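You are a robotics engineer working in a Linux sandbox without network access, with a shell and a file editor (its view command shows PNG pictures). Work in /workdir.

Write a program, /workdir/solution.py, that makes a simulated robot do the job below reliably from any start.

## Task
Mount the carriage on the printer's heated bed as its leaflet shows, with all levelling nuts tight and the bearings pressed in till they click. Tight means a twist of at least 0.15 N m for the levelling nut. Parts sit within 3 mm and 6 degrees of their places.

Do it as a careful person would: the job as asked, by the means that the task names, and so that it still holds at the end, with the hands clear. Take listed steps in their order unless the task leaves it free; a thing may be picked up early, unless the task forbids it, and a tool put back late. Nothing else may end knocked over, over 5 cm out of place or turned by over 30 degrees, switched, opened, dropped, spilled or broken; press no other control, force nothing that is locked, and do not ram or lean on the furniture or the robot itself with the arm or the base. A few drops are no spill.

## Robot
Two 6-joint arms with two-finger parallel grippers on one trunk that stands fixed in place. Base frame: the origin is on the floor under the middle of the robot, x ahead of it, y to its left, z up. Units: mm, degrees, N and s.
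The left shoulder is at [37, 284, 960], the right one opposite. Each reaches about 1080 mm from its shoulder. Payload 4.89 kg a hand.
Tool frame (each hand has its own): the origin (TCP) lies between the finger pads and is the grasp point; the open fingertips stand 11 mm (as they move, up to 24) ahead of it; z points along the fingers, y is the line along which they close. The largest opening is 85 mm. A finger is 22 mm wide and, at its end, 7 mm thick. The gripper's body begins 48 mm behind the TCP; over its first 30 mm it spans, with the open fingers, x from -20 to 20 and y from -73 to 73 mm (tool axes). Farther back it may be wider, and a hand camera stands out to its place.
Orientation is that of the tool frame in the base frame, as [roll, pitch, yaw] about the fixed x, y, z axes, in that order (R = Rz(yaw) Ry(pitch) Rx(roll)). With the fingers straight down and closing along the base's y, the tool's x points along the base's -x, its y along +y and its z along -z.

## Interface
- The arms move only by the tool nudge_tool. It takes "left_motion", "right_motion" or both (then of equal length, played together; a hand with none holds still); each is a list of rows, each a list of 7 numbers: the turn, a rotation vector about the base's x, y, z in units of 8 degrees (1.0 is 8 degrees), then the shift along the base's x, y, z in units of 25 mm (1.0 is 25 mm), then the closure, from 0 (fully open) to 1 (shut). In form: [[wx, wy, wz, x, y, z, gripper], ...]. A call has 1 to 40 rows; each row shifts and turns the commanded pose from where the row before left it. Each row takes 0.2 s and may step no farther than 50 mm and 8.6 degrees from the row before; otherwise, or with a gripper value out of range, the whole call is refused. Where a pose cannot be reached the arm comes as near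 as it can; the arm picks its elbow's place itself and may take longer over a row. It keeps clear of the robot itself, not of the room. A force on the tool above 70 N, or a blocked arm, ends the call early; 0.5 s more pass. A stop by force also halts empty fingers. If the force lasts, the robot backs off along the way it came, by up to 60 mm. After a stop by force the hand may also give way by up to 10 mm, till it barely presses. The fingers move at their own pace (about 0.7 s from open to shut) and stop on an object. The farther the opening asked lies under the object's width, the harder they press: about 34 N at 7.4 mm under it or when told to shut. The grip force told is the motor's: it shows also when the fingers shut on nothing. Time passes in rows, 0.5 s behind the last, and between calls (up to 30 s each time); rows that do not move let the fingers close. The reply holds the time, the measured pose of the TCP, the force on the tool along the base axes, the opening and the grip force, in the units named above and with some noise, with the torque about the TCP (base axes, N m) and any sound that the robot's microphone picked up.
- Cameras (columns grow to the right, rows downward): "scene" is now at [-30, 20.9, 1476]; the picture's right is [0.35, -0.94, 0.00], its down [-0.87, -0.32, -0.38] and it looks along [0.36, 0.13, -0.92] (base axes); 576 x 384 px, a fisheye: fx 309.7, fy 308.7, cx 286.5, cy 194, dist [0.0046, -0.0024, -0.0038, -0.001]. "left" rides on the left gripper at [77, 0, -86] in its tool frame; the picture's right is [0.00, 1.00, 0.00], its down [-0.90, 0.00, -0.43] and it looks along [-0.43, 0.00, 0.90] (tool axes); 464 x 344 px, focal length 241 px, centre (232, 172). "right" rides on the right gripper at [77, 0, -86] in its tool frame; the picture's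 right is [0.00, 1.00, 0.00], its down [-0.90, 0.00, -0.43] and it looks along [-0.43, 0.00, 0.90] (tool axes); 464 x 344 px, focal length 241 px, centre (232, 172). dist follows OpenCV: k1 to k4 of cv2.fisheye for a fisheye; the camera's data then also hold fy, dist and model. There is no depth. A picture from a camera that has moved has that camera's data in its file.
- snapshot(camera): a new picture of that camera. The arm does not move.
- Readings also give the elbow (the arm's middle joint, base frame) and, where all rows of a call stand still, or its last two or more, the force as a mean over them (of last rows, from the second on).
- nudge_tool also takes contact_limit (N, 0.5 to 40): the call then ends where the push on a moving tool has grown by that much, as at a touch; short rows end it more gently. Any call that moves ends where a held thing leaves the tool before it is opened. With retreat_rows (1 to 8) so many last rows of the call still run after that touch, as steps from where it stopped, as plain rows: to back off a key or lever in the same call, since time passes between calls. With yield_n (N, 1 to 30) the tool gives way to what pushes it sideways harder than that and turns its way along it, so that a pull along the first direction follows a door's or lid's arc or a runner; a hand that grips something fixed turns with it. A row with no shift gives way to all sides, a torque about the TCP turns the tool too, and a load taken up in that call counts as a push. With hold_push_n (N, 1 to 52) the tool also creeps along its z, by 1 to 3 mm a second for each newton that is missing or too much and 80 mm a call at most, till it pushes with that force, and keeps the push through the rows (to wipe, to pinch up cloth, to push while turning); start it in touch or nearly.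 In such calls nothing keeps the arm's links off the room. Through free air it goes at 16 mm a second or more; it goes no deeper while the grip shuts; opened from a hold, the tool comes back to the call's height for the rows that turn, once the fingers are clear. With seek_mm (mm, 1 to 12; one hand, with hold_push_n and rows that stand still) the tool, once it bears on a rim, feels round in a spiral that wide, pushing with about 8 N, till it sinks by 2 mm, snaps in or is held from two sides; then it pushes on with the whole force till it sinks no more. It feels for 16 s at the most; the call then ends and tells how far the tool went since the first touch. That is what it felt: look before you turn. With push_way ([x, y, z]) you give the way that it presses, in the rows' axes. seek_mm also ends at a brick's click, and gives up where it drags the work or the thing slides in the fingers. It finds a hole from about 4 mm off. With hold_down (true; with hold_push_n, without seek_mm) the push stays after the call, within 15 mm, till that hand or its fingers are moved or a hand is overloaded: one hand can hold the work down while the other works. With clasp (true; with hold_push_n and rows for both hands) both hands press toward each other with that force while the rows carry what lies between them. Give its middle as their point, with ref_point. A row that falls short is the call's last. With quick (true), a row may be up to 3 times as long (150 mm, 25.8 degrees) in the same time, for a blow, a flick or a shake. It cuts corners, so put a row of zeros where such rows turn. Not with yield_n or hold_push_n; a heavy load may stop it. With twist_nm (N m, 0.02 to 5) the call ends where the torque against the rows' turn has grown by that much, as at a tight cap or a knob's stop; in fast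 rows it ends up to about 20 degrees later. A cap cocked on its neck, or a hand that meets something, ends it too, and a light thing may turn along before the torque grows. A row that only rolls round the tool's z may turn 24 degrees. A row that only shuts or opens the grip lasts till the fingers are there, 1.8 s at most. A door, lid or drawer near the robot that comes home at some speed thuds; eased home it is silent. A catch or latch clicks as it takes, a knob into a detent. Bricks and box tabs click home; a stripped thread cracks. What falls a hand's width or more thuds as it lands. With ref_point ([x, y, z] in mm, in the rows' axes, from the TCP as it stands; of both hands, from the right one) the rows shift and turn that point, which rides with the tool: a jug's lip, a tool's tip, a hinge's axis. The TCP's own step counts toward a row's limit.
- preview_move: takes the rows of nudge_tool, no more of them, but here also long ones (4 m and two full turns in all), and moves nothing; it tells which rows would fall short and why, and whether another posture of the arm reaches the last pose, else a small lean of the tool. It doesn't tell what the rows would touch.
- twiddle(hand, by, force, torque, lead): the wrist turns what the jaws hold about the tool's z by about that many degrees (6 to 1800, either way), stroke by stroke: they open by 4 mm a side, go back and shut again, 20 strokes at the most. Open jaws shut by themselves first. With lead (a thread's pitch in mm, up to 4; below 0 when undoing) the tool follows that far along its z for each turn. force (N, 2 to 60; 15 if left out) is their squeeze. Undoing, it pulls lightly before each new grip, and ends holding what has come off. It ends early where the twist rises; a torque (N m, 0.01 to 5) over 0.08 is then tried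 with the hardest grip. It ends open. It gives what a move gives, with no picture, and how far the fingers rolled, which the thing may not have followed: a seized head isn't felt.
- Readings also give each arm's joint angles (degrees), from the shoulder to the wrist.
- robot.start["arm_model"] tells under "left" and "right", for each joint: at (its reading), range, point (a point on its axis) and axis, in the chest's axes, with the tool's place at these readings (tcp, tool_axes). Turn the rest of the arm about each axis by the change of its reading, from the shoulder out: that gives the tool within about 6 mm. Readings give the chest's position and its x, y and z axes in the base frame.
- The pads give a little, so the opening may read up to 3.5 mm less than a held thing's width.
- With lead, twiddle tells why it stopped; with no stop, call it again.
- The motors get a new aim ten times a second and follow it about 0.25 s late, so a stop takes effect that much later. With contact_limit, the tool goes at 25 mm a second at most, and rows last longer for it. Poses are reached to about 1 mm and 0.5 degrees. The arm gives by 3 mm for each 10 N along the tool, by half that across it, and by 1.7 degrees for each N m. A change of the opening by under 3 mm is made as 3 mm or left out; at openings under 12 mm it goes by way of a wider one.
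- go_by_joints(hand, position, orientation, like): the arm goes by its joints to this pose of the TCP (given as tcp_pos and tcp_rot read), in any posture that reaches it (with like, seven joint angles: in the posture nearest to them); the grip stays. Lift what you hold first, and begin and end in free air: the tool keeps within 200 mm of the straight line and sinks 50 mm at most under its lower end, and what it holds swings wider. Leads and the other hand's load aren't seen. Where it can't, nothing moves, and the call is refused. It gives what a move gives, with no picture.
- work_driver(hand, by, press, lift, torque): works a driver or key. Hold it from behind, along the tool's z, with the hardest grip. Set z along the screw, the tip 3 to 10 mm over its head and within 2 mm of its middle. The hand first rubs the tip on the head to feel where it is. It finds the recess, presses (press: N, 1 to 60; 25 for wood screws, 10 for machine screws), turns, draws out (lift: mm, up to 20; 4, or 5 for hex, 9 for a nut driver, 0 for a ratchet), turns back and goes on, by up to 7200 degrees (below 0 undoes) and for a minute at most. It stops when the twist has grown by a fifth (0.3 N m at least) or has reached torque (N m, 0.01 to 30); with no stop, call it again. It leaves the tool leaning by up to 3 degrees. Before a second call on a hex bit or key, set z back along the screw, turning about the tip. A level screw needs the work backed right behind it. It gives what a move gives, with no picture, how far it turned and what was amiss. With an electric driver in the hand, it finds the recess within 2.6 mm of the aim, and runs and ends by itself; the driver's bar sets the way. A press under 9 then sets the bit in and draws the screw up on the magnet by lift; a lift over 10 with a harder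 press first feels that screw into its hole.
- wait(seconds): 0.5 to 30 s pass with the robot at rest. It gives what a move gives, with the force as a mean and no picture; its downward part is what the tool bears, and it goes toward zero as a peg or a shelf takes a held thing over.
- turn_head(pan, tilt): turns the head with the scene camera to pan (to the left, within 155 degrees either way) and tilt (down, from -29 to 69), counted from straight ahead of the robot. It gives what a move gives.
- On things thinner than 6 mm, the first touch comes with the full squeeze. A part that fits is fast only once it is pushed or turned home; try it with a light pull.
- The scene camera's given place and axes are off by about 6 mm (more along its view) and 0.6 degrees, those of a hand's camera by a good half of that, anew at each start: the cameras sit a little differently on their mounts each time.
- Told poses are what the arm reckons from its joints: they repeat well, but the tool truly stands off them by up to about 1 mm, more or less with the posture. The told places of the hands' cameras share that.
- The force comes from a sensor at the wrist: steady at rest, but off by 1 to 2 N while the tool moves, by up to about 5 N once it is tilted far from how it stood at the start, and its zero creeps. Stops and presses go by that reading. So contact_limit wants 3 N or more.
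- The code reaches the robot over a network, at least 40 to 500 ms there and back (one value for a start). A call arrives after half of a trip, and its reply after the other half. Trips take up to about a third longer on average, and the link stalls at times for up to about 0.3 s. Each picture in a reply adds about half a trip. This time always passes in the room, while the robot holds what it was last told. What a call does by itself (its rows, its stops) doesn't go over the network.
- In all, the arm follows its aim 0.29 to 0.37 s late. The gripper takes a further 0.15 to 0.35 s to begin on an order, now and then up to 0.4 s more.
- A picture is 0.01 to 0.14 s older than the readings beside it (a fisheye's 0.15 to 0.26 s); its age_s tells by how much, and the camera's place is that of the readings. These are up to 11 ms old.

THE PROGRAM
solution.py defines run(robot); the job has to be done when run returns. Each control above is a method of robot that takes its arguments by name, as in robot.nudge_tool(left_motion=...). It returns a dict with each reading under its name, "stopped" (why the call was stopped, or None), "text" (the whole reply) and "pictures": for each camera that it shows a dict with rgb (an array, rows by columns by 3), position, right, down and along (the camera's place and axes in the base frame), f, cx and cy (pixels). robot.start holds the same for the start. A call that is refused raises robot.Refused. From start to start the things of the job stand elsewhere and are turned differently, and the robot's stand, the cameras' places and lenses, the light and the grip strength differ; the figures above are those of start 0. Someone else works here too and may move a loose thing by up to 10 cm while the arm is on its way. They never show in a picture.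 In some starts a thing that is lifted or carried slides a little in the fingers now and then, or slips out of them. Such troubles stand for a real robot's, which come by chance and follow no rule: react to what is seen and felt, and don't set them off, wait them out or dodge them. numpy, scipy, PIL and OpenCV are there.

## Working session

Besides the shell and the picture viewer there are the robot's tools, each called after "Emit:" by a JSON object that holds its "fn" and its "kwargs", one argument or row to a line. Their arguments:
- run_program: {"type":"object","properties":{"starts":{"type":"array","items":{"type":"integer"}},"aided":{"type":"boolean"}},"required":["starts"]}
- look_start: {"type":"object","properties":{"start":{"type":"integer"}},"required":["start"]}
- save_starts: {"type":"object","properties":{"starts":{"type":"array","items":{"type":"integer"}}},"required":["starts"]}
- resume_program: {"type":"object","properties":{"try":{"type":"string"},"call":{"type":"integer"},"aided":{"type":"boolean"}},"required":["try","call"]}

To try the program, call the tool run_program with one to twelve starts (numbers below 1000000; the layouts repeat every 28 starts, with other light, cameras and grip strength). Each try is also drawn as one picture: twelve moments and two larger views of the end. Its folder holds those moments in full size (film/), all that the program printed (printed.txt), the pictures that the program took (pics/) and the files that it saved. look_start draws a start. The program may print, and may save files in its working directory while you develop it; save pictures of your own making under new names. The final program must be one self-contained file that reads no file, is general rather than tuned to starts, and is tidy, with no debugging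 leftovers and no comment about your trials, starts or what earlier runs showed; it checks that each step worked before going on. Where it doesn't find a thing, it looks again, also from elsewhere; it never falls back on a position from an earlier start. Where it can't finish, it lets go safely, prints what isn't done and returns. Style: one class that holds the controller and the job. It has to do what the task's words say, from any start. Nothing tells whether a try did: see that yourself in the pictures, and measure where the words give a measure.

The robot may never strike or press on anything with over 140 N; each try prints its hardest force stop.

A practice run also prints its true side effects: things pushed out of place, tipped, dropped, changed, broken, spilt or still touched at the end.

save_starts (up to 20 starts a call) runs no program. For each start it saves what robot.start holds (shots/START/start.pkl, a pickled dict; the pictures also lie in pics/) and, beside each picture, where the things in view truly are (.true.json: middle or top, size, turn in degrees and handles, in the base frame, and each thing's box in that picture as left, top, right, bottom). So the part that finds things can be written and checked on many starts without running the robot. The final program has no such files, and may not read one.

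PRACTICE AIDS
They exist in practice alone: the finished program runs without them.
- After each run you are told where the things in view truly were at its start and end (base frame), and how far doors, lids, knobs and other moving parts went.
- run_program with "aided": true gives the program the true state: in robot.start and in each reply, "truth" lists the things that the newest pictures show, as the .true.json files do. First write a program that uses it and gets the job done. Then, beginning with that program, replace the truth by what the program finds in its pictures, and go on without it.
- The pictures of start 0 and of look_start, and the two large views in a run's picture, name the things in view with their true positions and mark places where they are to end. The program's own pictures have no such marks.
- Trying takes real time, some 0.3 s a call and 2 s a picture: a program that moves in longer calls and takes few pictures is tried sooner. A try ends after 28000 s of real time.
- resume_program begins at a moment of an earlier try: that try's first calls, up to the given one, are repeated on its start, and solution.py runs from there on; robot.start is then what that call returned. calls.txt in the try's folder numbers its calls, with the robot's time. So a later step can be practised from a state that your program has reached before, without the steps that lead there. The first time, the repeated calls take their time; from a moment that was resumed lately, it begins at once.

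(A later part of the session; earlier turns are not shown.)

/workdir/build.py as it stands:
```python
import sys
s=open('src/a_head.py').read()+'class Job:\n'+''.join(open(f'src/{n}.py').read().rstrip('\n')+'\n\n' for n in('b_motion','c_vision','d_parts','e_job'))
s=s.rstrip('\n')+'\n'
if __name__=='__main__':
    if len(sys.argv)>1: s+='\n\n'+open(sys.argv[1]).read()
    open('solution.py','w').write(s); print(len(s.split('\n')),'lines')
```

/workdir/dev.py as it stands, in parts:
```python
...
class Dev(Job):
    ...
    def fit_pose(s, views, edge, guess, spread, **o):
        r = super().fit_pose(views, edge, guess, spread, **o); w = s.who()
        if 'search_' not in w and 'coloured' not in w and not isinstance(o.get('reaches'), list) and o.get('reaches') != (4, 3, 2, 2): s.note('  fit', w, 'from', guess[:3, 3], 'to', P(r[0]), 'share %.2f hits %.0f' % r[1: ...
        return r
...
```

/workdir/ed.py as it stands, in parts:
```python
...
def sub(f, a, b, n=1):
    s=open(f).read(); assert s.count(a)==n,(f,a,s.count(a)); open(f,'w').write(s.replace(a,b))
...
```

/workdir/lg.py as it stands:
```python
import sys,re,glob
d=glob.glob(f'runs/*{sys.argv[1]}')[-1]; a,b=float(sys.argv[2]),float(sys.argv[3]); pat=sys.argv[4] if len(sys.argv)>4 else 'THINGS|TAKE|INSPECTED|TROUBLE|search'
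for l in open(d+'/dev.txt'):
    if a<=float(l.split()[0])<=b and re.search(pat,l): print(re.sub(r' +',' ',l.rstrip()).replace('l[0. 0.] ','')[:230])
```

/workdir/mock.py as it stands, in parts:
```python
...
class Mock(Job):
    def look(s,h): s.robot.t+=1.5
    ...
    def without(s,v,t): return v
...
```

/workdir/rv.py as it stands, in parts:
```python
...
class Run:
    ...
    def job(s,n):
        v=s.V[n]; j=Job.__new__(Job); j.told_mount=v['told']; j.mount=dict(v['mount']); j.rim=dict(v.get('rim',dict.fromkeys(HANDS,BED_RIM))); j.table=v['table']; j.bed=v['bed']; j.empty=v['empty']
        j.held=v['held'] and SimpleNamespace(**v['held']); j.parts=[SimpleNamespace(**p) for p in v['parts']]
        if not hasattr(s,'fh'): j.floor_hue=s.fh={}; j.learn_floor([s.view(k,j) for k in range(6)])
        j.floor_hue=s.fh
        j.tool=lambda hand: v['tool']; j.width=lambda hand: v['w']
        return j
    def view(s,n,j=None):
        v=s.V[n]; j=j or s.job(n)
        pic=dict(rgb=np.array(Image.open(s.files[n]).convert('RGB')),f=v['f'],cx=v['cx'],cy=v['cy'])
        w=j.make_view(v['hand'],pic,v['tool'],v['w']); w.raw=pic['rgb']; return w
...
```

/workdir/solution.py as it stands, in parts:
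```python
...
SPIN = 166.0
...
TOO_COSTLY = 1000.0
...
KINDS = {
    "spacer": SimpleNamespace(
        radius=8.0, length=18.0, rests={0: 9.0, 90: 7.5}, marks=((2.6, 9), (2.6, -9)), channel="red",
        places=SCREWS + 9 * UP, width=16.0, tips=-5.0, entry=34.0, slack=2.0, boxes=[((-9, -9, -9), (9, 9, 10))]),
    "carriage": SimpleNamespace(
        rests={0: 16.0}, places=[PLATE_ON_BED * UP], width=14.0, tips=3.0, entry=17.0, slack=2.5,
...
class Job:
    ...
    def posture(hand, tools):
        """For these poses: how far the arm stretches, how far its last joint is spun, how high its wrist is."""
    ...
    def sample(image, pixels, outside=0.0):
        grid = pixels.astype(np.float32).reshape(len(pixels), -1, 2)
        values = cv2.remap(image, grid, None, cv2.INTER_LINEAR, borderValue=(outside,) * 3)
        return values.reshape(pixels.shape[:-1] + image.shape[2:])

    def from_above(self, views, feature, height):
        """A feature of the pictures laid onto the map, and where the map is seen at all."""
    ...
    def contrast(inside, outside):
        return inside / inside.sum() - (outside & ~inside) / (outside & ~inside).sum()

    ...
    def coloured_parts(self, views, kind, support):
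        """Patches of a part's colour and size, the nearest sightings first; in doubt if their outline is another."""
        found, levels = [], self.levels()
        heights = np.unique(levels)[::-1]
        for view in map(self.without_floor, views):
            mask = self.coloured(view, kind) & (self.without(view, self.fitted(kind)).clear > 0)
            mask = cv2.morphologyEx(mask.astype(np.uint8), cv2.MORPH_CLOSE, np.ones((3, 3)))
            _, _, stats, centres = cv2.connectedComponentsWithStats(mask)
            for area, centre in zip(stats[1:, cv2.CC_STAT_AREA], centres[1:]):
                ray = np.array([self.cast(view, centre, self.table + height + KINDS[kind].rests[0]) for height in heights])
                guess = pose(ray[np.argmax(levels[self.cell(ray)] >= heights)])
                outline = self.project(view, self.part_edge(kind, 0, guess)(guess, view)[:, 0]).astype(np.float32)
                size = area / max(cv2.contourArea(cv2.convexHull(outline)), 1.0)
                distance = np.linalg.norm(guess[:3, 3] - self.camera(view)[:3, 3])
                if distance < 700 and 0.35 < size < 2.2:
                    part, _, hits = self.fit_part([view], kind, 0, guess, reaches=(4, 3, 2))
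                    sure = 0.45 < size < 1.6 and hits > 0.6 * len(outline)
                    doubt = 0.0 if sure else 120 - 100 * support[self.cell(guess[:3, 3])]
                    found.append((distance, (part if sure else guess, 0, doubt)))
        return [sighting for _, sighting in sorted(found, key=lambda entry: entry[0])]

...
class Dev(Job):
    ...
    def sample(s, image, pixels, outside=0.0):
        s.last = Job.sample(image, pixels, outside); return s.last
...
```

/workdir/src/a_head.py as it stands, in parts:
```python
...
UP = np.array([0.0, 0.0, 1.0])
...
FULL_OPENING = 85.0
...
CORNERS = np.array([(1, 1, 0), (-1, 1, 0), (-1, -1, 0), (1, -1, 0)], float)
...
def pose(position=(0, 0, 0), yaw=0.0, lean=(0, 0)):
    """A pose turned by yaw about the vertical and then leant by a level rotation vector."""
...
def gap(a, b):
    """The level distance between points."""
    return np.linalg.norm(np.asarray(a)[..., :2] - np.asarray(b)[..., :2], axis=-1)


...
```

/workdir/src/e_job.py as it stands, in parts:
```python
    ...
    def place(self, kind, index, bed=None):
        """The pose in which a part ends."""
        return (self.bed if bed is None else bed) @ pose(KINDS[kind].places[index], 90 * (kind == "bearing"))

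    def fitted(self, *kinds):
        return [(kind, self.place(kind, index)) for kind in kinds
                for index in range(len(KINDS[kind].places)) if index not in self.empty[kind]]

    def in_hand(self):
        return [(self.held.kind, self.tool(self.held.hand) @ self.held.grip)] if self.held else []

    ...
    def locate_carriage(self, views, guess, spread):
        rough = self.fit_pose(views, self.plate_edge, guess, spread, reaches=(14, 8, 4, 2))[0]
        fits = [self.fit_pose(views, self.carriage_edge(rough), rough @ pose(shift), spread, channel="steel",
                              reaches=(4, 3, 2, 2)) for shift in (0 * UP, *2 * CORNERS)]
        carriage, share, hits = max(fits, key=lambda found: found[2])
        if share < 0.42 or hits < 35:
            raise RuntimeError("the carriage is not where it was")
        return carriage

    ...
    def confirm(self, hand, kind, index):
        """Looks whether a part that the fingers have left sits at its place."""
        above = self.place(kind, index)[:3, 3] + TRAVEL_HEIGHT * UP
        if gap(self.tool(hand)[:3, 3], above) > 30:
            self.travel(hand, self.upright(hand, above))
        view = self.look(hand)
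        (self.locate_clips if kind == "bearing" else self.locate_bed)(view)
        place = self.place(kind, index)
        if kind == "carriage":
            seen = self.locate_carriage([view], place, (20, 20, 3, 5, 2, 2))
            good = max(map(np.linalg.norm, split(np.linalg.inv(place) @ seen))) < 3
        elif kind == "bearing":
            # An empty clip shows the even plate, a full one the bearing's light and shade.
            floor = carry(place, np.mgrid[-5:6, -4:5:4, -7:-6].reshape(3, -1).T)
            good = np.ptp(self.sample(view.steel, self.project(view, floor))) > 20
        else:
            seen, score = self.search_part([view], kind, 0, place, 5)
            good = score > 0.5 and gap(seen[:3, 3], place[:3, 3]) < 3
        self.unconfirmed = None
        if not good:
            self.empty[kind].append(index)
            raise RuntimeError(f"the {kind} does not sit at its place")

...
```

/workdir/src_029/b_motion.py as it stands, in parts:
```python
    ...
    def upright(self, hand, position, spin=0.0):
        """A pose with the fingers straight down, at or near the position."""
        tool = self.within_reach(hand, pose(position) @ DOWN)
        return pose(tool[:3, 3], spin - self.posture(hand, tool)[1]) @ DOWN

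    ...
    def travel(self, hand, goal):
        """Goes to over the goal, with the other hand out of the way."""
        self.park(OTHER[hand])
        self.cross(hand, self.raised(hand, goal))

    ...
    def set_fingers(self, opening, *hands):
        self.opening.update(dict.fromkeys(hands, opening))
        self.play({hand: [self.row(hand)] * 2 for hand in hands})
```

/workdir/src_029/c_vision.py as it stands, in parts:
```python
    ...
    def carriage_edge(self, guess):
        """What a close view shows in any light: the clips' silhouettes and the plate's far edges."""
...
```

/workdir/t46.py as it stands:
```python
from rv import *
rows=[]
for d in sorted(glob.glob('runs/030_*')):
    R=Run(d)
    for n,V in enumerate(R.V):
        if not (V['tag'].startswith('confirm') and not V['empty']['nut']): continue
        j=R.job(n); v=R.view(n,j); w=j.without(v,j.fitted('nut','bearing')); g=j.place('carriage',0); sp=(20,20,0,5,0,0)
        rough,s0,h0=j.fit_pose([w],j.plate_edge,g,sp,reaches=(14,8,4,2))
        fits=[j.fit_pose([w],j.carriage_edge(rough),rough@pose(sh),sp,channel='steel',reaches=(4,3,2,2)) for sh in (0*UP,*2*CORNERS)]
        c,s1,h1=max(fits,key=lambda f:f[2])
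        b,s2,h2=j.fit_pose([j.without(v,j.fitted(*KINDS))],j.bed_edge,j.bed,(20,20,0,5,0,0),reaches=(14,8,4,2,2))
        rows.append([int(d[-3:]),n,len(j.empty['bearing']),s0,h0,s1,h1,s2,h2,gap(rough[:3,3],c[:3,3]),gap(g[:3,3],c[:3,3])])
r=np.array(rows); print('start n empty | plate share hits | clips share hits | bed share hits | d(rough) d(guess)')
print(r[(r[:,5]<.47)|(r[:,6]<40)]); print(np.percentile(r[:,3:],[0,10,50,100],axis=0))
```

```bash
cd /workdir && python3 lg.py 030_start151 1180 1281 'search|INSPECTED|feel<put|feel<reach|press_in|TAKE|CARRIAGE|set_fingers|SETTLED|LOOK' | cut -c1-200; echo; python3 lg.py 030_start151 1350 1600 'search|INSPECTED|feel<put|feel<reach|feel<set|press_in|TAKE|CARRIAGE|set_fingers|SETTLED|TROUBLE' | cut -c1-200
```

```text
1180 LOOK 72 aim<put_on<fit_next
1180 CARRIAGE [797.1 105.7 766.3] y90.9 l[0. 0.]
1184 SETTLED [829.8 79.2 811.6] err [-0.1 0.2]
1187 . feel<put_on<fit_next l 10 {'contact_limit': 4.0} [829.5, 79.2, 795.6] [-179.9, 0.2, -179.3] w 24.1 F [0.8, -1.5, 1.3] T [0.23, 0.11, 0.02] stopped in row 10 (left hand): the force on the tool c
1189 . press_in<put_on<fit_next l 6 {'hold_push_n': 12} [829.8, 79.1, 795.5] [179.8, -0.1, -179.2] w 24.1 F [-2.6, -0.2, 12.5] T [0.2, 0.23, 0.06]
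1191 . press_in<put_on<fit_next l 6 {'hold_push_n': 28} [830.2, 79.0, 793.5] [179.8, 0.1, -179.3] w 24.1 F [-6.3, 1.8, 27.0] T [0.23, 0.39, -0.02] ['heard: snap']
1194 . set_fingers<release<fit_next l 2 [830.2, 79.1, 794.0] [179.8, 0.0, -179.3] w 32.0 F [0.8, -1.3, 1.3] T [0.23, 0.17, 0.0]
1197 LOOK 73 confirm<step
1197 CARRIAGE [797.5 105.7 766.3] y91.0 l[0. 0.]
1197 TAKE Lb [ 714. -112. 746.8] y60.0 cost 8
1204 LOOK 74 inspect<take<fit_next
1208 LOOK 75 inspect<take<fit_next
1208 search bearing 90 [ 712.9 -111. 746.8] y72.0 0.68
1208 search bearing 180 [ 720.6 -111. 751.3] y60.0 0.13
1208 search bearing 90 [ 710.1 -110.3 751.3] y78.0 0.50
1208 search bearing 180 [ 717.1 -112.4 755.8] y60.0 0.12
1208 INSPECTED bearing [ 712.6 -111. 746.8] y70.0 TILT 90
1217 . feel<reach_for<take l 9 {'contact_limit': 8} [712.4, -110.8, 797.0] [-179.9, 0.3, 69.7] w 38.0 F [0.8, -2.3, 1.5] T [0.35, 0.15, 0.01]
1219 SETTLED [ 712.6 -111. 796.6] err [-0.3 0.1]
1221 . feel<reach_for<take l 8 {'contact_limit': 5} [712.5, -111.1, 767.9] [179.8, -0.3, 70.2] w 38.0 F [0.5, -0.9, 1.2] T [0.14, 0.12, 0.01]
1224 . set_fingers<take<fit_next l 2 [712.5, -111.1, 768.1] [179.8, -0.3, 70.2] w 24.1 F [0.3, -1.0, 1.1] T [0.15, 0.08, 0.02]
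1231 LOOK 76 aim<put_on<fit_next
1231 CARRIAGE [797.6 105.7 766.3] y91.0 l[0. 0.]
1235 SETTLED [829.2 133.3 810.8] err [ 0. -0.3]
1238 . feel<put_on<fit_next l 9 {'contact_limit': 4.0} [829.0, 133.1, 795.2] [179.7, -0.3, -178.9] w 24.1 F [0.4, -1.4, 2.1] T [0.23, 0.1, 0.01] stopped in row 9 (left hand): the force on the tool cha
1240 . press_in<put_on<fit_next l 6 {'hold_push_n': 12} [829.1, 133.1, 795.2] [179.8, -0.2, -178.9] w 24.1 F [-2.6, -0.3, 10.6] T [0.18, 0.13, -0.01]
1242 . press_in<put_on<fit_next l 6 {'hold_push_n': 28} [829.4, 132.8, 793.2] [179.8, 0.0, -179.0] w 24.1 F [-8.3, 2.2, 28.8] T [0.18, 0.29, -0.09] ['heard: snap']
1244 . set_fingers<release<fit_next l 2 [829.4, 132.8, 793.7] [179.8, 0.0, -179.1] w 32.0 F [0.0, -1.6, 2.0] T [0.24, 0.04, -0.02]
1247 LOOK 77 confirm<step
1247 CARRIAGE [798.3 105.3 766.3] y91.0 l[0. 0.]
1247 TAKE Rb [ 864. -192. 746.8] y84.0 cost 3
1259 LOOK 78 inspect<take<fit_next
1263 LOOK 79 inspect<take<fit_next
1263 search bearing 90 [ 860.8 -193.8 746.8] y90.0 0.72
1263 search bearing 180 [ 861.5 -179.1 751.3] y84.0 0.17
1263 search bearing 90 [ 862.9 -188.9 751.3] y114.0 0.42
1263 search bearing 180 [ 864.3 -177. 755.8] y84.0 0.13
1263 INSPECTED bearing [ 861.5 -193.6 746.8] y88.7 TILT 90
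1268 . feel<reach_for<take r 9 {'contact_limit': 8} [861.1, -193.4, 795.7] [179.8, 0.0, 88.8] w 38.4 F [-0.4, -0.8, -0.7] T [0.13, -0.06, 0.01]
1270 SETTLED [ 861.5 -193.6 796.6] err [0. 0.1]
1273 . feel<reach_for<take r 9 {'contact_limit': 5} [861.4, -193.5, 768.2] [-179.7, 0.0, 88.8] w 38.4 F [0.6, -0.5, -0.8] T [0.09, 0.09, 0.01]
1275 . set_fingers<take<fit_next r 2 [861.4, -193.5, 768.2] [-179.7, 0.0, 88.8] w 24.4 F [0.8, -0.3, -0.8] T [0.06, 0.13, 0.02]
1281 LOOK 80 aim<put_on<fit_next
1281 CARRIAGE [798.3 104.2 766.3] y90.9 l[0. 0.]

1350 . press_in<put_on<fit_next r 6 {'hold_push_n': 12} [767.0, 130.8, 796.9] [179.8, 0.0, -179.4] w 24.1 F [-5.3, -0.3, 11.8] T [-0.05, 0.16, 0.05]
1350 TROUBLE the bearing does not go onto its place
1358 . feel<set_down<put_aside r 7 {'contact_limit': 4.0} [773.6, -99.7, 776.0] [-180.0, -0.2, 170.0] w 24.1 F [0.9, 0.0, -0.9] T [0.01, 0.14, 0.02]
1360 . feel<set_down<put_aside r 10 {'contact_limit': 4.0} [774.0, -99.8, 772.3] [-180.0, -0.1, 170.0] w 24.1 F [0.4, -0.4, -0.8] T [0.09, 0.04, 0.01] stopped in row 8 (right hand): the force on the t
1362 . set_fingers<release<set_down r 2 [773.9, -99.8, 772.3] [-180.0, -0.1, 170.0] w 38.0 F [0.1, -0.4, -1.3] T [0.1, 0.02, 0.01]
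1387 TAKE Lb [776. -98. 746.8] y168.0 cost 6
1405 search bearing 90 [773.5 -98.4 746.8] y174.0 0.72
1405 search bearing 180 [770.7 -97.7 751.3] y168.0 0.18
1405 search bearing 90 [771.4 -96.3 751.3] y-168.0 0.43
1405 search bearing 180 [756.7 -95.6 755.8] y168.0 0.15
1405 INSPECTED bearing [773.4 -98.7 746.8] y171.7 TILT 90
1411 . feel<reach_for<take l 9 {'contact_limit': 8} [773.3, -99.1, 796.2] [-180.0, 0.0, 171.7] w 38.0 F [0.0, -1.7, 1.4] T [0.26, 0.06, 0.01]
1412 SETTLED [773.4 -98.7 796.6] err [-0. -0.]
1415 . feel<reach_for<take l 9 {'contact_limit': 5} [773.0, -98.8, 767.7] [-180.0, -0.1, 171.7] w 38.0 F [0.2, -2.0, 1.9] T [0.29, 0.07, 0.01]
1418 . set_fingers<take<fit_next l 2 [773.0, -98.8, 767.8] [-180.0, 0.0, 171.7] w 24.1 F [0.5, -2.0, 1.8] T [0.3, 0.12, 0.02]
1423 CARRIAGE [798.8 105.3 766.3] y90.6 l[0. 0.]
1429 SETTLED [766.1 132. 810.5] err [-0.2 0.2]
1432 . feel<put_on<fit_next l 9 {'contact_limit': 4.0} [765.9, 132.0, 794.6] [-179.9, 0.3, -179.1] w 24.1 F [0.4, -1.4, 2.5] T [0.2, 0.1, 0.03] stopped in row 9 (left hand): the force on the tool chan
1434 . press_in<put_on<fit_next l 6 {'hold_push_n': 12} [765.9, 132.0, 794.6] [-180.0, 0.4, -179.1] w 24.1 F [-2.6, -0.3, 12.6] T [0.21, 0.16, 0.05]
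1436 . press_in<put_on<fit_next l 6 {'hold_push_n': 28} [766.1, 132.0, 793.4] [-179.9, 0.5, -179.2] w 24.1 F [-6.4, 1.0, 27.7] T [0.24, 0.3, -0.02] ['heard: snap']
1438 . set_fingers<release<fit_next l 2 [765.9, 131.9, 794.1] [-179.9, 0.4, -179.2] w 32.0 F [0.4, -1.5, 2.0] T [0.23, 0.12, 0.02]
1441 CARRIAGE [799.3 105.4 766.3] y90.7 l[0. 0.]
1441 TAKE Rb [ 806. -222. 746.8] y60.0 cost 7
1456 search bearing 90 [ 802.1 -221. 746.8] y60.0 0.75
1456 search bearing 180 [ 788.1 -223.1 751.3] y60.0 0.18
1456 search bearing 90 [ 797.9 -223.1 751.3] y96.0 0.44
1456 search bearing 180 [ 800.7 -219.6 755.8] y60.0 0.16
1456 INSPECTED bearing [ 801.8 -220.9 746.8] y65.0 TILT 90
1463 . feel<reach_for<take r 9 {'contact_limit': 8} [801.7, -219.6, 797.2] [179.9, 0.0, -114.9] w 38.0 F [0.0, -0.4, -0.4] T [0.08, -0.01, 0.02]
1465 SETTLED [ 801.8 -220.9 796.6] err [0.1 0.4]
1468 . feel<reach_for<take r 9 {'contact_limit': 5} [802.0, -220.4, 774.2] [-180.0, 0.0, -114.9] w 38.0 F [-0.3, 0.2, -1.3] T [-0.02, -0.03, 0.01] stopped in row 9 (right hand): the force on the tool 
1468 TROUBLE the hand met something beside the part
1470 . set_fingers<release<let_go r 2 [801.7, -220.3, 774.4] [-179.9, 0.0, -114.9] w 46.0 F [-1.0, 0.6, -0.5] T [-0.04, -0.02, 0.01]
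1494 TAKE Rb~10 [ 806. -222. 746.8] y60.0 cost 14
1510 search bearing 90 [ 802.1 -221. 746.8] y66.0 0.67
1510 search bearing 180 [ 808.4 -207. 751.3] y60.0 0.12
1510 search bearing 90 [ 800. -222.4 751.3] y60.0 0.57
1510 search bearing 180 [ 797.2 -230.8 755.8] y60.0 0.14
1510 INSPECTED bearing [ 801.7 -221.6 746.8] y64.0 TILT 90
1518 . feel<reach_for<take r 10 {'contact_limit': 8} [807.0, -209.4, 795.2] [179.6, -19.9, -115.7] w 38.0 F [1.1, -1.6, -0.6] T [0.23, 0.17, -0.08]
1520 SETTLED [ 807.3 -210.2 794.7] err [ 0.1 -0.2]
1522 . feel<reach_for<take r 8 {'contact_limit': 5} [803.4, -218.9, 768.6] [-179.4, -20.2, -115.8] w 37.6 F [0.6, 0.8, 0.5] T [0.04, 0.09, -0.01]
1524 . set_fingers<take<fit_next r 2 [803.4, -219.2, 768.6] [-179.7, -19.7, -116.3] w 24.1 F [0.7, -0.7, -1.0] T [0.07, 0.12, -0.05]
1531 . feel<set_down<put_aside r 7 {'contact_limit': 4.0} [774.6, -139.2, 777.1] [-180.0, -20.0, -109.9] w 24.1 F [1.0, -2.4, -0.9] T [0.31, 0.16, -0.06]
1534 . feel<set_down<put_aside r 10 {'contact_limit': 4.0} [774.7, -139.2, 768.6] [-180.0, -20.0, -109.9] w 24.1 F [0.9, -1.7, 0.5] T [0.21, 0.08, -0.05] stopped in row 10 (right hand): the force on t
1536 . set_fingers<release<set_down r 2 [774.7, -139.2, 768.6] [-180.0, -20.0, -109.9] w 38.0 F [0.8, -1.7, -0.3] T [0.26, 0.1, -0.05]
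1538 TAKE Rb [ 773.7 -142.1 746.8] y70.1 cost 1
1545 search bearing 90 [ 774. -141.1 746.8] y70.1 0.69
1545 search bearing 180 [ 774.7 -137.6 751.3] y70.1 0.16
1545 search bearing 90 [ 775.4 -139. 751.3] y-115.9 0.38
1545 search bearing 180 [ 776.8 -141.1 755.8] y70.1 0.13
1545 INSPECTED bearing [ 774.4 -140.6 746.8] y71.8 TILT 90
1551 . feel<reach_for<take r 9 {'contact_limit': 8} [775.1, -140.8, 796.5] [-179.6, -0.1, -108.5] w 38.0 F [0.3, -1.8, -0.9] T [0.29, 0.05, 0.01]
1554 SETTLED [ 774.4 -140.6 796.6] err [0.2 0.2]
1556 . feel<reach_for<take r 9 {'contact_limit': 5} [774.4, -140.4, 768.8] [-179.7, -0.3, -108.1] w 38.0 F [-0.1, -1.2, -0.6] T [0.18, -0.02, 0.02]
1558 . set_fingers<take<fit_next r 2 [774.4, -140.5, 768.7] [-179.7, -0.3, -108.1] w 24.1 F [0.2, -1.2, -0.3] T [0.16, 0.03, 0.02]
1564 CARRIAGE [800.3 103.5 766.3] y90.1 l[0. 0.]
1568 SETTLED [768.3 76.4 811.4] err [ 0.1 -0. ]
1571 . feel<put_on<fit_next r 10 {'contact_limit': 4.0} [768.1, 76.4, 795.6] [179.9, 0.1, 180.0] w 24.1 F [0.2, -0.8, 0.3] T [0.15, 0.06, 0.02] stopped in row 10 (right hand): the force on the tool ch
1573 . press_in<put_on<fit_next r 6 {'hold_push_n': 12} [768.2, 76.5, 795.5] [179.9, 0.2, 179.9] w 24.1 F [-2.9, -2.5, 12.1] T [0.04, 0.14, 0.02]
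1575 . press_in<put_on<fit_next r 6 {'hold_push_n': 28} [768.6, 76.4, 794.4] [179.8, 0.4, 179.8] w 24.1 F [-3.8, -4.2, 27.8] T [0.0, 0.22, -0.08] ['heard: snap']
1578 . set_fingers<release<fit_next r 2 [768.7, 76.7, 794.9] [179.8, 0.4, 179.8] w 32.0 F [-0.3, -0.5, -0.2] T [0.09, -0.03, 0.0]
1581 CARRIAGE [799.8 103.4 766.3] y90.2 l[0. 0.]
1583 . set_fingers<release<let_go r 2 [767.8, 76.5, 823.0] [-179.7, 0.0, -179.7] w 40.0 F [0.8, -1.0, -2.2] T [0.15, 0.12, 0.0]
```

```bash
cd /workdir && python3 lg.py 030_start152 990 1250 'search|INSPECTED|feel<put|feel<reach|feel<set|press_in|TAKE|CARRIAGE|set_fingers|SETTLED|TROUBLE' | cut -c1-200
```

```text
997 search bearing 90 [ 693.6 -176.8 747.4] y-150.0 0.67
997 search bearing 180 [ 680.3 -173.3 751.9] y36.0 0.16
997 search bearing 90 [ 695. -176.8 751.9] y-156.0 0.35
997 search bearing 180 [ 687.3 -198.5 756.4] y36.0 0.14
997 INSPECTED bearing [ 693.2 -177.2 747.4] y-147.2 TILT 90
1002 . feel<reach_for<take r 9 {'contact_limit': 8} [693.4, -177.2, 797.6] [-179.9, -0.2, -146.7] w 37.9 F [-0.6, 0.4, 0.2] T [-0.08, -0.11, 0.01]
1003 SETTLED [ 693.2 -177.2 797.2] err [0.3 0.2]
1005 . feel<reach_for<take r 8 {'contact_limit': 5} [693.4, -177.1, 768.5] [179.7, 0.2, -147.4] w 37.9 F [-0.7, 0.0, 0.1] T [-0.02, -0.13, 0.01]
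1007 . set_fingers<take<fit_next r 2 [693.3, -177.1, 768.5] [179.7, 0.2, -147.4] w 24.0 F [-0.6, 0.2, 0.1] T [-0.05, -0.11, 0.01]
1013 CARRIAGE [799. 15.1 766.9] y96.0 l[0. 0.]
1018 SETTLED [770.2 -15.1 811.2] err [-0.3 -0.1]
1021 . feel<put_on<fit_next r 10 {'contact_limit': 4.0} [770.2, -15.0, 795.5] [-179.9, -0.1, -174.0] w 24.0 F [-0.8, 0.7, 0.4] T [-0.14, -0.15, 0.02] stopped in row 10 (right hand): the force on the t
1022 . press_in<put_on<fit_next r 6 {'hold_push_n': 12} [770.1, -15.0, 795.4] [179.9, 0.5, -173.8] w 24.0 F [-4.6, -1.3, 12.5] T [-0.06, -0.03, 0.05]
1024 . press_in<put_on<fit_next r 6 {'hold_push_n': 28} [770.7, -14.9, 793.8] [180.0, 0.5, -173.9] w 24.0 F [-6.0, -4.0, 27.1] T [-0.16, 0.06, 0.02] ['heard: snap']
1027 . set_fingers<release<fit_next r 2 [771.2, -15.1, 794.3] [179.9, 0.5, -173.8] w 31.9 F [-0.7, 0.8, -0.7] T [-0.14, -0.13, 0.01]
1029 CARRIAGE [799.2 15.4 766.9] y96.1 l[0. 0.]
1029 TAKE Rb [ 922. -122. 747.4] y84.0 cost 5
1038 search bearing 90 [ 915.3 -122.4 747.4] y-108.0 0.69
1038 search bearing 180 [ 912.5 -120.3 751.9] y84.0 0.13
1038 search bearing 90 [ 913.9 -123.1 751.9] y-108.0 0.67
1038 search bearing 180 [ 902.7 -129.4 756.4] y84.0 0.14
1038 INSPECTED bearing [ 916. -121.5 747.4] y-107.3 TILT 90
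1043 . feel<reach_for<take r 9 {'contact_limit': 8} [915.4, -121.7, 797.3] [-180.0, 0.0, -107.2] w 37.9 F [-0.8, 0.3, -0.1] T [-0.07, -0.14, 0.01]
1044 SETTLED [ 916. -121.5 797.2] err [ 0.3 -0.4]
1047 . feel<reach_for<take r 9 {'contact_limit': 5} [916.2, -121.8, 770.0] [-180.0, 0.0, -107.2] w 37.9 F [-0.5, 0.6, -0.2] T [-0.11, -0.09, 0.02]
1049 . set_fingers<take<fit_next r 2 [916.2, -121.8, 770.0] [-180.0, 0.0, -107.2] w 24.0 F [-0.7, 0.4, -0.3] T [-0.07, -0.12, 0.02]
1054 CARRIAGE [799.3 15.2 766.9] y96.2 l[0. 0.]
1056 SETTLED [833.8 -8.2 812.7] err [0. 0.1]
1058 . feel<put_on<fit_next r 9 {'contact_limit': 4.0} [834.3, -8.1, 800.1] [-180.0, -0.2, -173.8] w 24.0 F [-1.0, 0.5, 0.6] T [-0.12, -0.13, 0.02] stopped in row 9 (right hand): the force on the tool
1060 . press_in<put_on<fit_next r 6 {'hold_push_n': 12} [834.4, -8.1, 799.9] [179.8, -0.1, -173.7] w 24.0 F [-3.5, -1.0, 11.9] T [-0.08, -0.06, 0.03]
1063 CARRIAGE [799.3 15.1 766.9] y96.3 l[0. 0.]
1066 SETTLED [833.7 -7.5 812.7] err [-0. 0.2]
1069 . feel<put_on<fit_next r 10 {'contact_limit': 4.0} [833.6, -7.8, 800.1] [-179.8, 0.2, -173.8] w 24.0 F [-0.7, 0.3, 0.1] T [-0.08, -0.16, 0.02] stopped in row 10 (right hand): the force on the too
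1071 . press_in<put_on<fit_next r 6 {'hold_push_n': 12} [833.7, -7.8, 800.0] [-179.9, 0.3, -173.8] w 24.0 F [-4.0, -1.1, 12.3] T [-0.1, -0.06, 0.03]
1074 CARRIAGE [799.3 15. 766.9] y96.3 l[0. 0.]
1078 SETTLED [834. -9.1 812.7] err [0.2 0.1]
1080 . feel<put_on<fit_next r 9 {'contact_limit': 4.0} [834.3, -9.1, 802.9] [-179.9, 0.2, -173.8] w 24.0 F [-0.9, 0.9, 0.2] T [-0.07, -0.12, 0.03] stopped in row 8 (right hand): the force on the tool 
1083 CARRIAGE [799.4 15.3 766.9] y96.3 l[0. 0.]
1086 SETTLED [832.7 -8.2 812.7] err [ 0.2 -0.1]
1089 . feel<put_on<fit_next r 9 {'contact_limit': 4.0} [833.3, -8.4, 801.1] [179.9, 0.1, -173.6] w 24.0 F [1.7, 0.3, -0.6] T [-0.12, -0.28, -0.01] stopped in row 8 (right hand): the force on the tool 
1091 . press_in<put_on<fit_next r 6 {'hold_push_n': 12} [833.3, -7.9, 799.8] [179.8, 0.4, -173.6] w 24.0 F [-0.4, 0.4, 11.4] T [-0.11, -0.2, 0.02]
1094 CARRIAGE [799.2 15.2 766.9] y96.2 l[0. 0.]
1096 SETTLED [834.8 -8.1 812.7] err [0.1 0.2]
1098 . feel<put_on<fit_next r 10 {'contact_limit': 4.0} [835.0, -7.4, 800.9] [180.0, -0.1, -173.6] w 24.0 F [-1.0, 0.9, -0.5] T [-0.16, -0.16, 0.01] stopped in row 10 (right hand): the force on the to
1100 . press_in<put_on<fit_next r 6 {'hold_push_n': 12} [834.8, -7.8, 799.7] [180.0, 0.0, -173.6] w 24.0 F [-4.1, -0.6, 11.8] T [-0.17, -0.03, -0.01]
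1100 TROUBLE the bearing does not go onto its place
1107 . feel<set_down<put_aside r 7 {'contact_limit': 4.0} [773.7, -135.5, 776.8] [-180.0, 0.2, 179.9] w 24.0 F [-0.7, 0.4, -0.3] T [-0.09, -0.13, 0.01]
1109 . feel<set_down<put_aside r 9 {'contact_limit': 4.0} [774.2, -135.8, 773.0] [-180.0, 0.2, 179.9] w 24.0 F [-0.6, 0.6, 0.3] T [-0.09, -0.11, 0.03] stopped in row 8 (right hand): the force on the t
1110 . set_fingers<release<set_down r 2 [774.2, -135.8, 773.0] [-180.0, 0.2, 179.9] w 37.9 F [-0.6, 0.5, -0.7] T [-0.1, -0.12, 0.03]
1131 TAKE Rb [ 774. -136. 747.4] y12.0 cost 6
1146 search bearing 90 [ 775. -135.7 747.4] y-180.0 0.72
1146 search bearing 180 [ 765.2 -126.6 751.9] y12.0 0.14
1146 search bearing 90 [ 770.8 -138.5 751.9] y162.0 0.36
1146 search bearing 180 [ 755.4 -123.8 756.4] y12.0 0.13
1146 INSPECTED bearing [ 774.6 -135.5 747.4] y179.5 l[ 0. -0.] TILT 90
1150 . feel<reach_for<take r 9 {'contact_limit': 8} [774.8, -135.5, 797.9] [-179.8, 0.0, 179.6] w 37.7 F [-0.7, 0.6, -0.6] T [-0.11, -0.12, 0.03]
1152 SETTLED [ 774.6 -135.5 797.2] err [0.3 0. ]
1154 . feel<reach_for<take r 8 {'contact_limit': 5} [775.2, -135.3, 769.6] [179.7, 0.2, 179.6] w 37.7 F [-0.4, 0.8, -0.3] T [-0.14, -0.08, 0.01]
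1156 . set_fingers<take<fit_next r 2 [775.2, -135.3, 769.6] [179.7, 0.2, 179.6] w 24.0 F [-0.4, 0.6, -0.3] T [-0.1, -0.09, 0.01]
1161 CARRIAGE [799.4 15.2 766.9] y96.4 l[0. 0.]
1164 SETTLED [834.9 -8. 812.3] err [-0.3 0. ]
1167 . feel<put_on<fit_next r 10 {'contact_limit': 4.0} [835.2, -8.0, 796.3] [-179.9, -0.4, -173.4] w 24.0 F [-0.1, 0.7, 0.3] T [-0.11, -0.08, 0.02] stopped in row 10 (right hand): the force on the to
1169 . press_in<put_on<fit_next r 6 {'hold_push_n': 12} [835.3, -8.0, 796.1] [180.0, -0.3, -173.3] w 24.0 F [-3.5, -0.9, 12.1] T [-0.11, 0.04, 0.05]
1171 . press_in<put_on<fit_next r 6 {'hold_push_n': 28} [835.8, -8.1, 793.6] [-179.9, 0.0, -173.4] w 24.0 F [-5.2, -3.5, 26.9] T [-0.1, 0.05, 0.01] ['heard: snap']
1173 . set_fingers<release<fit_next r 2 [836.2, -7.8, 794.1] [-179.9, 0.0, -173.4] w 31.9 F [-0.3, 0.2, -0.8] T [-0.06, -0.07, 0.03]
1176 CARRIAGE [799.4 15.4 766.9] y96.3 l[0. 0.]
1176 TAKE Rb~10 [938. -62. 747.4] y108.0 cost 10
1183 search bearing 90 [933.4 -63.8 747.4] y132.0 0.69
1183 search bearing 180 [922.9 -49.8 751.9] y108.0 0.10
1183 search bearing 90 [930.6 -62.4 751.9] y126.0 0.49
1183 search bearing 180 [926.4 -58.2 756.4] y108.0 0.12
1183 INSPECTED bearing [933.4 -64.1 747.4] y131.0 TILT 90
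1188 . feel<reach_for<take r 9 {'contact_limit': 8} [928.7, -68.2, 795.6] [-179.7, 9.9, -138.9] w 28.8 F [-0.3, 0.2, -0.9] T [-0.03, -0.07, 0.02]
1190 SETTLED [928.6 -68.3 796.1] err [ 0.2 -0. ]
1192 . feel<reach_for<take r 8 {'contact_limit': 5} [932.8, -65.7, 769.0] [180.0, 10.3, -138.9] w 28.8 F [-0.4, 1.0, -0.7] T [-0.14, -0.09, 0.01]
1194 . set_fingers<take<fit_next r 2 [933.2, -64.7, 769.3] [180.0, 10.4, -138.9] w 14.9 F [-0.6, 0.8, -0.4] T [-0.08, -0.13, 0.01]
1200 . feel<set_down<put_aside r 7 {'contact_limit': 4.0} [738.7, -160.1, 777.0] [180.0, 10.1, -139.9] w 14.9 F [-0.7, 0.8, -0.6] T [-0.11, -0.12, 0.01]
1203 . feel<set_down<put_aside r 9 {'contact_limit': 4.0} [738.6, -160.2, 769.5] [180.0, 10.1, -139.9] w 14.9 F [-0.6, 0.5, -0.5] T [-0.06, -0.15, 0.02] stopped in row 9 (right hand): the force on the
1204 . set_fingers<release<set_down r 2 [738.6, -160.2, 769.5] [180.0, 10.1, -139.9] w 28.8 F [-0.5, 0.4, -0.8] T [-0.05, -0.11, 0.02]
1206 TAKE Lb [ 739. -159.9 747.6] y130.1 cost 0
1218 search bearing 90 [ 739.3 -160.3 747.4] y130.1 0.73
1218 search bearing 180 [ 730.2 -149.1 751.9] y130.1 0.19
1218 search bearing 90 [ 735.1 -158.9 751.9] y-73.9 0.40
1218 search bearing 180 [ 726.7 -149.1 756.4] y130.1 0.17
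1218 INSPECTED bearing [ 739. -160.2 747.4] y129.8 TILT 90
1224 . feel<reach_for<take l 9 {'contact_limit': 8} [737.5, -160.7, 797.9] [179.9, 0.2, 130.0] w 37.9 F [-0.3, 0.1, 0.0] T [-0.01, -0.04, -0.02]
1225 SETTLED [ 739. -160.2 797.2] err [ 0.3 -0.1]
1228 . feel<reach_for<take l 8 {'contact_limit': 5} [739.3, -160.2, 768.8] [-179.8, -0.3, 130.0] w 37.9 F [-0.4, 0.2, 0.4] T [-0.02, -0.03, 0.01]
1230 . set_fingers<take<fit_next l 2 [739.3, -160.2, 768.8] [-179.8, -0.2, 130.0] w 24.0 F [-0.5, 0.2, 0.4] T [-0.02, -0.05, 0.01]
1236 CARRIAGE [800.5 15.4 766.9] y96.1 l[0. 0.]
1243 SETTLED [829.2 45.7 811.5] err [ 0.3 -0.2]
1246 . feel<put_on<fit_next l 9 {'contact_limit': 4.0} [829.4, 45.1, 795.7] [-180.0, 0.1, 6.2] w 24.0 F [-1.1, 0.3, 3.4] T [0.07, 0.01, 0.0]
1248 . press_in<put_on<fit_next l 6 {'hold_push_n': 12} [829.6, 45.0, 795.6] [-179.9, 0.0, 6.2] w 24.0 F [-3.4, 1.2, 10.7] T [0.1, 0.02, 0.01]
1249 . press_in<put_on<fit_next l 6 {'hold_push_n': 28} [830.0, 45.0, 794.1] [179.9, -0.3, 6.1] w 24.0 F [-6.4, 2.7, 27.7] T [0.09, 0.13, -0.02] ['heard: snap']
```

```bash
cd /workdir && cat > t47.py <<'E'
from rv import *
rows=[]
for d in sorted(glob.glob('runs/030_*')+glob.glob('runs/029_*')):
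    R=Run(d)
    for n,V in enumerate(R.V):
        if not (V['tag'].startswith('aim') and V['held'] and V['held']['kind']=='bearing'): continue
        j=R.job(n); v=R.view(n,j); w=j.without(v,j.fitted('nut','bearing')+j.in_hand()); g=j.place('carriage',0); sp=(20,20,0,5,0,0)
        rough,s0,h0=j.fit_pose([w],j.plate_edge,g,sp,reaches=(14,8,4,2))
        fits=[j.fit_pose([w],j.carriage_edge(rough),rough@pose(sh),sp,channel='steel',reaches=(4,3,2,2)) for sh in (0*UP,*2*CORNERS)]
        c,s1,h1=max(fits,key=lambda f:f[2])
        rows.append([int(d[-3:]),n,len(j.empty['bearing']),s0,h0,s1,h1,gap(rough[:3,3],c[:3,3]),gap(g[:3,3],c[:3,3])])
r=np.array(rows); print('start n empty | plate share hits | clips share hits | d(rough) d(guess)')
print(r[(r[:,5]<.5)|(r[:,6]<50)]); print(np.percentile(r[:,3:],[0,10,50,100],axis=0), len(r))
E
python3 t47.py
```

```text
start n empty | plate share hits | clips share hits | d(rough) d(guess)
[]
[[  0.51  45.     0.66  57.     0.01   0.06]
 [  0.59  52.     0.74  66.94   0.11   0.19]
 [  0.71  66.     0.8  102.15   0.39   0.64]
 [  0.91 138.82   0.88 234.68   1.86   4.45]] 111
```

```bash
cd /workdir && python3 t46.py; cat ed.py; ls runs/030_start141/pics | tail -5
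```

```text
start n empty | plate share hits | clips share hits | bed share hits | d(rough) d(guess)
[[141.    71.     0.     0.57  46.     0.94  33.     1.    43.     0.7    0.58]
 [142.    71.     1.     0.68  54.74   1.    33.     1.    43.     1.03   0.69]
 [143.    70.     1.     0.8   65.     0.97  35.     1.    45.     0.32   0.51]
 [143.    78.     0.     0.53  43.86   1.    35.     1.    45.     1.     0.25]
 [146.    81.     1.     0.73  57.     0.72  21.     1.    42.     0.17   0.59]
 [148.    65.     0.     0.53  41.     0.89  39.     1.    44.     1.64   0.55]
 [149.    65.     1.     0.85  66.39   1.    33.     1.    42.     0.81   0.97]
 [149.    78.     0.     0.59  46.96   0.84  38.8    1.    44.     0.79   0.09]
 [151.   108.     0.     0.55  44.     0.87  39.     1.    43.     1.46   0.51]]
[[  0.48  41.     0.57  21.     0.98  11.     0.03   0.09]
 [  0.56  47.06   0.67  35.38   1.    12.     0.13   0.26]
 [  0.68  64.35   0.76  72.78   1.    43.     0.56   0.51]
 [  0.91 128.     1.   185.54   1.    82.     2.53   3.4 ]]
A='src/a_head.py'; B='src/b_motion.py'; C='src/c_vision.py'; D='src/d_parts.py'; E='src/e_job.py'
def sub(f, a, b, n=1):
    s=open(f).read(); assert s.count(a)==n,(f,a,s.count(a)); open(f,'w').write(s.replace(a,b))
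def between(f, a, b, new):
    s=open(f).read(); i=s.index(a); j=s.index(b,i+1) if b else len(s); open(f,'w').write(s[:i]+new+s[j:])
664_left.png
666_right.json
666_right.png
670_right.json
670_right.png
```

```bash
cd /workdir && cp -r src src_030 && python3 - <<'E'
from ed import *
sub(E,'if share < 0.42 or hits < 35:','if share < 0.42 or share * hits < 14:')
sub(E,'''            self.travel(hand, self.upright(hand, above))
        view = self.look(hand)
''','''            self.travel(hand, self.upright(hand, above))
        if kind == "bearing":
            self.set_fingers(FULL_OPENING, hand)
        view = self.look(hand)
''')
E
python3 build.py && awk 'length>120{print FILENAME":"FNR": "length": "$0}' src/*.py; cat mock.py | head -60
```

```text
1457 lines
src/c_vision.py:120: 125:         shift = offsets[best + 1] + np.clip(0.25 * (after - before) / np.maximum(2 * peak - before - after, 1e-6), -0.5, 0.5)
src/c_vision.py:242: 126:         fits = [self.fit_pose([view], self.bed_edge, guess, (20, 20, 10, 5, 0, 0)) for guess, view in product(guesses, views)]
src/c_vision.py:254: 121:             return 2 * self.contrast((x > 12) & (x < 42) & (y > 20) & (y < 44) | (x < 14) & (y < 7), (x < 70) & (y < 70))
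src/c_vision.py:256: 128:         layers = [(self.from_above(views, self.shade, height)[0], plate), (self.from_above(views, green, height + 4)[0], clips)]
src/d_parts.py:109: 124:                 inner, outer = (self.sample(getattr(view, KINDS[kind].channel), pixels + sign * normal) for sign in (1, -1))
src/d_parts.py:126: 123:                 ray = np.array([self.cast(view, centre, self.table + height + KINDS[kind].rests[0]) for height in heights])
src/e_job.py:82: 121:         bed, share, hits = self.fit_pose([view], self.bed_edge, self.bed, (20, 20, 0, 5, 0, 0), reaches=(14, 8, 4, 2, 2))
src/e_job.py:109: 122:             self.travel(hand, stations[np.argmin(costs + TOO_COSTLY * (abs(self.posture(hand, stations)[1]) > SPIN + 3))])
from vt import *
import copy,traceback
D=logs(); M_=pickle.load(open('cal.pkl','rb'))
N={'linear bearing':'bearing','levelling nut':'nut','silicone spacer':'spacer','bed carriage':'carriage'}
class Rob:
    Refused=ValueError
    def __init__(s,T):
        s.T=T; s.p={h:pose((400,300*SIDE[h],1020))@DOWN for h in HANDS}; s.w={h:85. for h in HANDS}; s.t=0; s.worst={}; s.job=None
        s.start=s.rd(); s.start['pictures']={}
        for h in HANDS:
            c=s.p[h]@M; s.start['pictures'][h]=dict(position=c[:3,3],right=c[:3,0],down=c[:3,1],along=c[:3,2])
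    def rd(s):
        r=dict(stopped=None,text='snap',time=s.t)
        for h in HANDS:
            r[h+'_tcp_pos']=list(s.p[h][:3,3]); r[h+'_tcp_rot']=list(Rotation.from_matrix(s.p[h][:3,:3]).as_euler('xyz',degrees=True))
            r[h+'_grip_width']=s.w[h]+(7 if s.w[h]<17 or 25<s.w[h]<26.1 else 0); r[h+'_wrist_torque']=[0,0,0]
        return r
    def note(s,k,v): s.worst[k]=max(s.worst.get(k,-1e9),round(float(v),1))
    def nudge_tool(s,**k):
        for h in HANDS:
            rows=k.get(h+'_motion',[]); assert len(rows)<=40
            for r in rows:
                r=np.array(r); assert np.linalg.norm(r[3:6])<=2.0 and (np.linalg.norm(r[:3])*8<=8.6 or (not r[[0,1,3,4,5]].any() and abs(r[2])<=3)),r
                s.p[h]=s.p[h].copy(); s.p[h][:3,:3]=Rotation.from_rotvec(r[:3]*8,degrees=True).as_matrix()@s.p[h][:3,:3]; s.p[h][:3,3]+=25*r[3:6]; s.w[h]=85*(1-r[6])
                st,sp,wr=Job.posture(h,s.p[h]); s.note("wrist",740-wr); s.note('stretch',st); s.note('spin',abs(sp))
                P=carry(s.p[h],hand_outline(s.w[h]))
                if s.job.held and s.job.held.kind=='carriage' and s.job.held.hand==h: P=np.r_[P,carry(s.p[h]@s.job.held.grip,CORNERS*PLATE_HALF-4*UP)]
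                s.note('table',740-P[:,2].min())
                for t in s.T:
                    if 'leaflet' in t['name']:
                        yaw=t['yaw']; L=(P-t['centre'])@pose(yaw=yaw)[:3,:3]
                        ax=0 if t['size'][0]<t['size'][1] else 1
                        sg=np.sign(np.array(t['centre'])@pose(yaw=yaw)[:3,ax]); d=L[:,ax]*sg+t['size'][ax]/2-(P[:,2]-740)*0.5
                        lv=np.minimum.reduce([d,t['size'][1-ax]/2-abs(L[:,1-ax]),1005-P[:,2]]).max(); s.note('leaflet',lv); lv>-3 and s.job.log.append('!%.0f@%s'%(lv,sys._getframe(2).f_code.co_name))
        s.t+=0.9+0.2*max(len(k.get(h+'_motion',[])) for h in HANDS)
        return s.rd()
    def wait(s,seconds): s.t+=.9; return s.rd()
class Mock(Job):
    def look(s,h): s.robot.t+=1.5
    def survey(s):
        if s.calibrated: raise KeyError('resurvey')
        s.calibrated=True; s.mount,s.bed,_=copy.deepcopy(M_[s.s]); s.learn_floor(views(s,D[s.s][0],['A','B','cal'])); s.find_things(views(s,D[s.s][0],['A','B','cal']))
        if any(map(s.too_few,KINDS)):
            s.log.append('CLOSE'); s.find_things(views(s,D[s.s][0],['A','B','cal','fine']))
        for p in s.parts:
            t=min((t for t in s.robot.T if N.get(t['name'])==p.kind),key=lambda t:gap(t['centre'],p.pose[:3,3])); e=gap(t['centre'],p.pose[:3,3])
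            ey=wrap(split(p.pose)[1]-t['yaw']-90,180)*(p.kind=='bearing')
            if e>7 or p.doubt or abs(ey)>18: s.log.append('[%s e%.0f y%.0f d%.0f]'%(p.kind[0],e,ey,p.doubt))
    def search_part(s,*a): raise TypeError
    def inspect(s,h,part,tool):
        p=part.pose
        try: Job.inspect(s,h,part,tool)
        except (TypeError,AttributeError): pass
        part.pose=p
    def locate_bed(s,v): pass
    def locate_carriage(s,v,g,sp): return g
    def without(s,v,t): return v
    def without_floor(s,v): return v and Job.without_floor(s,v)
    def check_hold(s,v): pass
    def locate_clips(s,v): pass
```

```bash
cd /workdir && python3 - <<'E'
from ed import *
sub(C,'''        shift = offsets[best + 1] + np.clip(0.25 * (after - before) / np.maximum(2 * peak - before - after, 1e-6), -0.5, 0.5)
''','''        bend = np.maximum(2 * peak - before - after, 1e-6)
        shift = offsets[best + 1] + np.clip(0.25 * (after - before) / bend, -0.5, 0.5)
''')
sub(C,'''        fits = [self.fit_pose([view], self.bed_edge, guess, (20, 20, 10, 5, 0, 0)) for guess, view in product(guesses, views)]
''','''        fits = [self.fit_pose([view], self.bed_edge, guess, (20, 20, 10, 5, 0, 0))
                for guess, view in product(guesses, views)]
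''')
sub(C,'''            return 2 * self.contrast((x > 12) & (x < 42) & (y > 20) & (y < 44) | (x < 14) & (y < 7), (x < 70) & (y < 70))
''','''            plastic = (x > 12) & (x < 42) & (y > 20) & (y < 44) | (x < 14) & (y < 7)
            return 2 * self.contrast(plastic, (x < 70) & (y < 70))
''')
sub(C,'''        layers = [(self.from_above(views, self.shade, height)[0], plate), (self.from_above(views, green, height + 4)[0], clips)]
''','''        layers = [(self.from_above(views, self.shade, height)[0], plate),
                  (self.from_above(views, green, height + 4)[0], clips)]
''')
sub(D,'''                inner, outer = (self.sample(getattr(view, KINDS[kind].channel), pixels + sign * normal) for sign in (1, -1))
''','''                image = getattr(view, KINDS[kind].channel)
                inner, outer = (self.sample(image, pixels + sign * normal) for sign in (1, -1))
''')
sub(D,'''        heights = np.unique(levels)[::-1]
''','''        heights, rest = np.unique(levels)[::-1], KINDS[kind].rests[0]
''')
sub(D,'self.table + height + KINDS[kind].rests[0]) for height in heights])','self.table + height + rest) for height in heights])')
sub(E,'''        bed, share, hits = self.fit_pose([view], self.bed_edge, self.bed, (20, 20, 0, 5, 0, 0), reaches=(14, 8, 4, 2, 2))
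''','''        bed, share, hits = self.fit_pose([view], self.bed_edge, self.bed, (20, 20, 0, 5, 0, 0),
                                         reaches=(14, 8, 4, 2, 2))
''')
sub(E,'''            self.travel(hand, stations[np.argmin(costs + TOO_COSTLY * (abs(self.posture(hand, stations)[1]) > SPIN + 3))])
''','''            costs += TOO_COSTLY * (abs(self.posture(hand, stations)[1]) > SPIN + 3)
            self.travel(hand, stations[costs.argmin()])
''')
E
python3 build.py && awk 'length>120' solution.py | wc -l; python3 - <<'E'
import re,ast,collections
s=open('/workdir/solution.py').read()
t=ast.parse(s)
names=collections.Counter(re.findall(r'[A-Za-z_]\w*',s))
for n in ast.walk(t):
    if isinstance(n,ast.FunctionDef) and names[n.name]<2: print('unused fn',n.name)
    if isinstance(n,ast.Name) and isinstance(n.ctx,ast.Store) and names[n.id]<2: print('unused',n.id,n.lineno)
for f in ast.walk(t):
    if isinstance(f,ast.FunctionDef):
        loads={n.id for n in ast.walk(f) if isinstance(n,ast.Name) and isinstance(n.ctx,ast.Load)}
        for n in ast.walk(f):
            if isinstance(n,ast.Name) and isinstance(n.ctx,ast.Store) and n.id not in loads and n.id!='_': print('local unused',f.name,n.id)
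        for a in f.args.args:
            if a.arg not in loads: print('arg unused',f.name,a.arg)
E
time python3 mock.py 28 | tail -32 | cut -c1-220
```

```text
1464 lines
0
unused fn run
unused fn __init__
arg unused press_in goal
The carriage is mounted.
0 [b e2 y-26 d0] PULL-12,-8 Rs Ls Ls Rs Lc Rn Rn~0 room48 Ln Rn Rn Lb Rb Rb Rb {'wrist': -267.0, 'stretch': 807.9, 'spin': 155.8, 'table': -0.8, 'leaflet': -21.6} t868 cpu36
real	0m37.164s
user	0m35.277s
sys	0m0.638s
```

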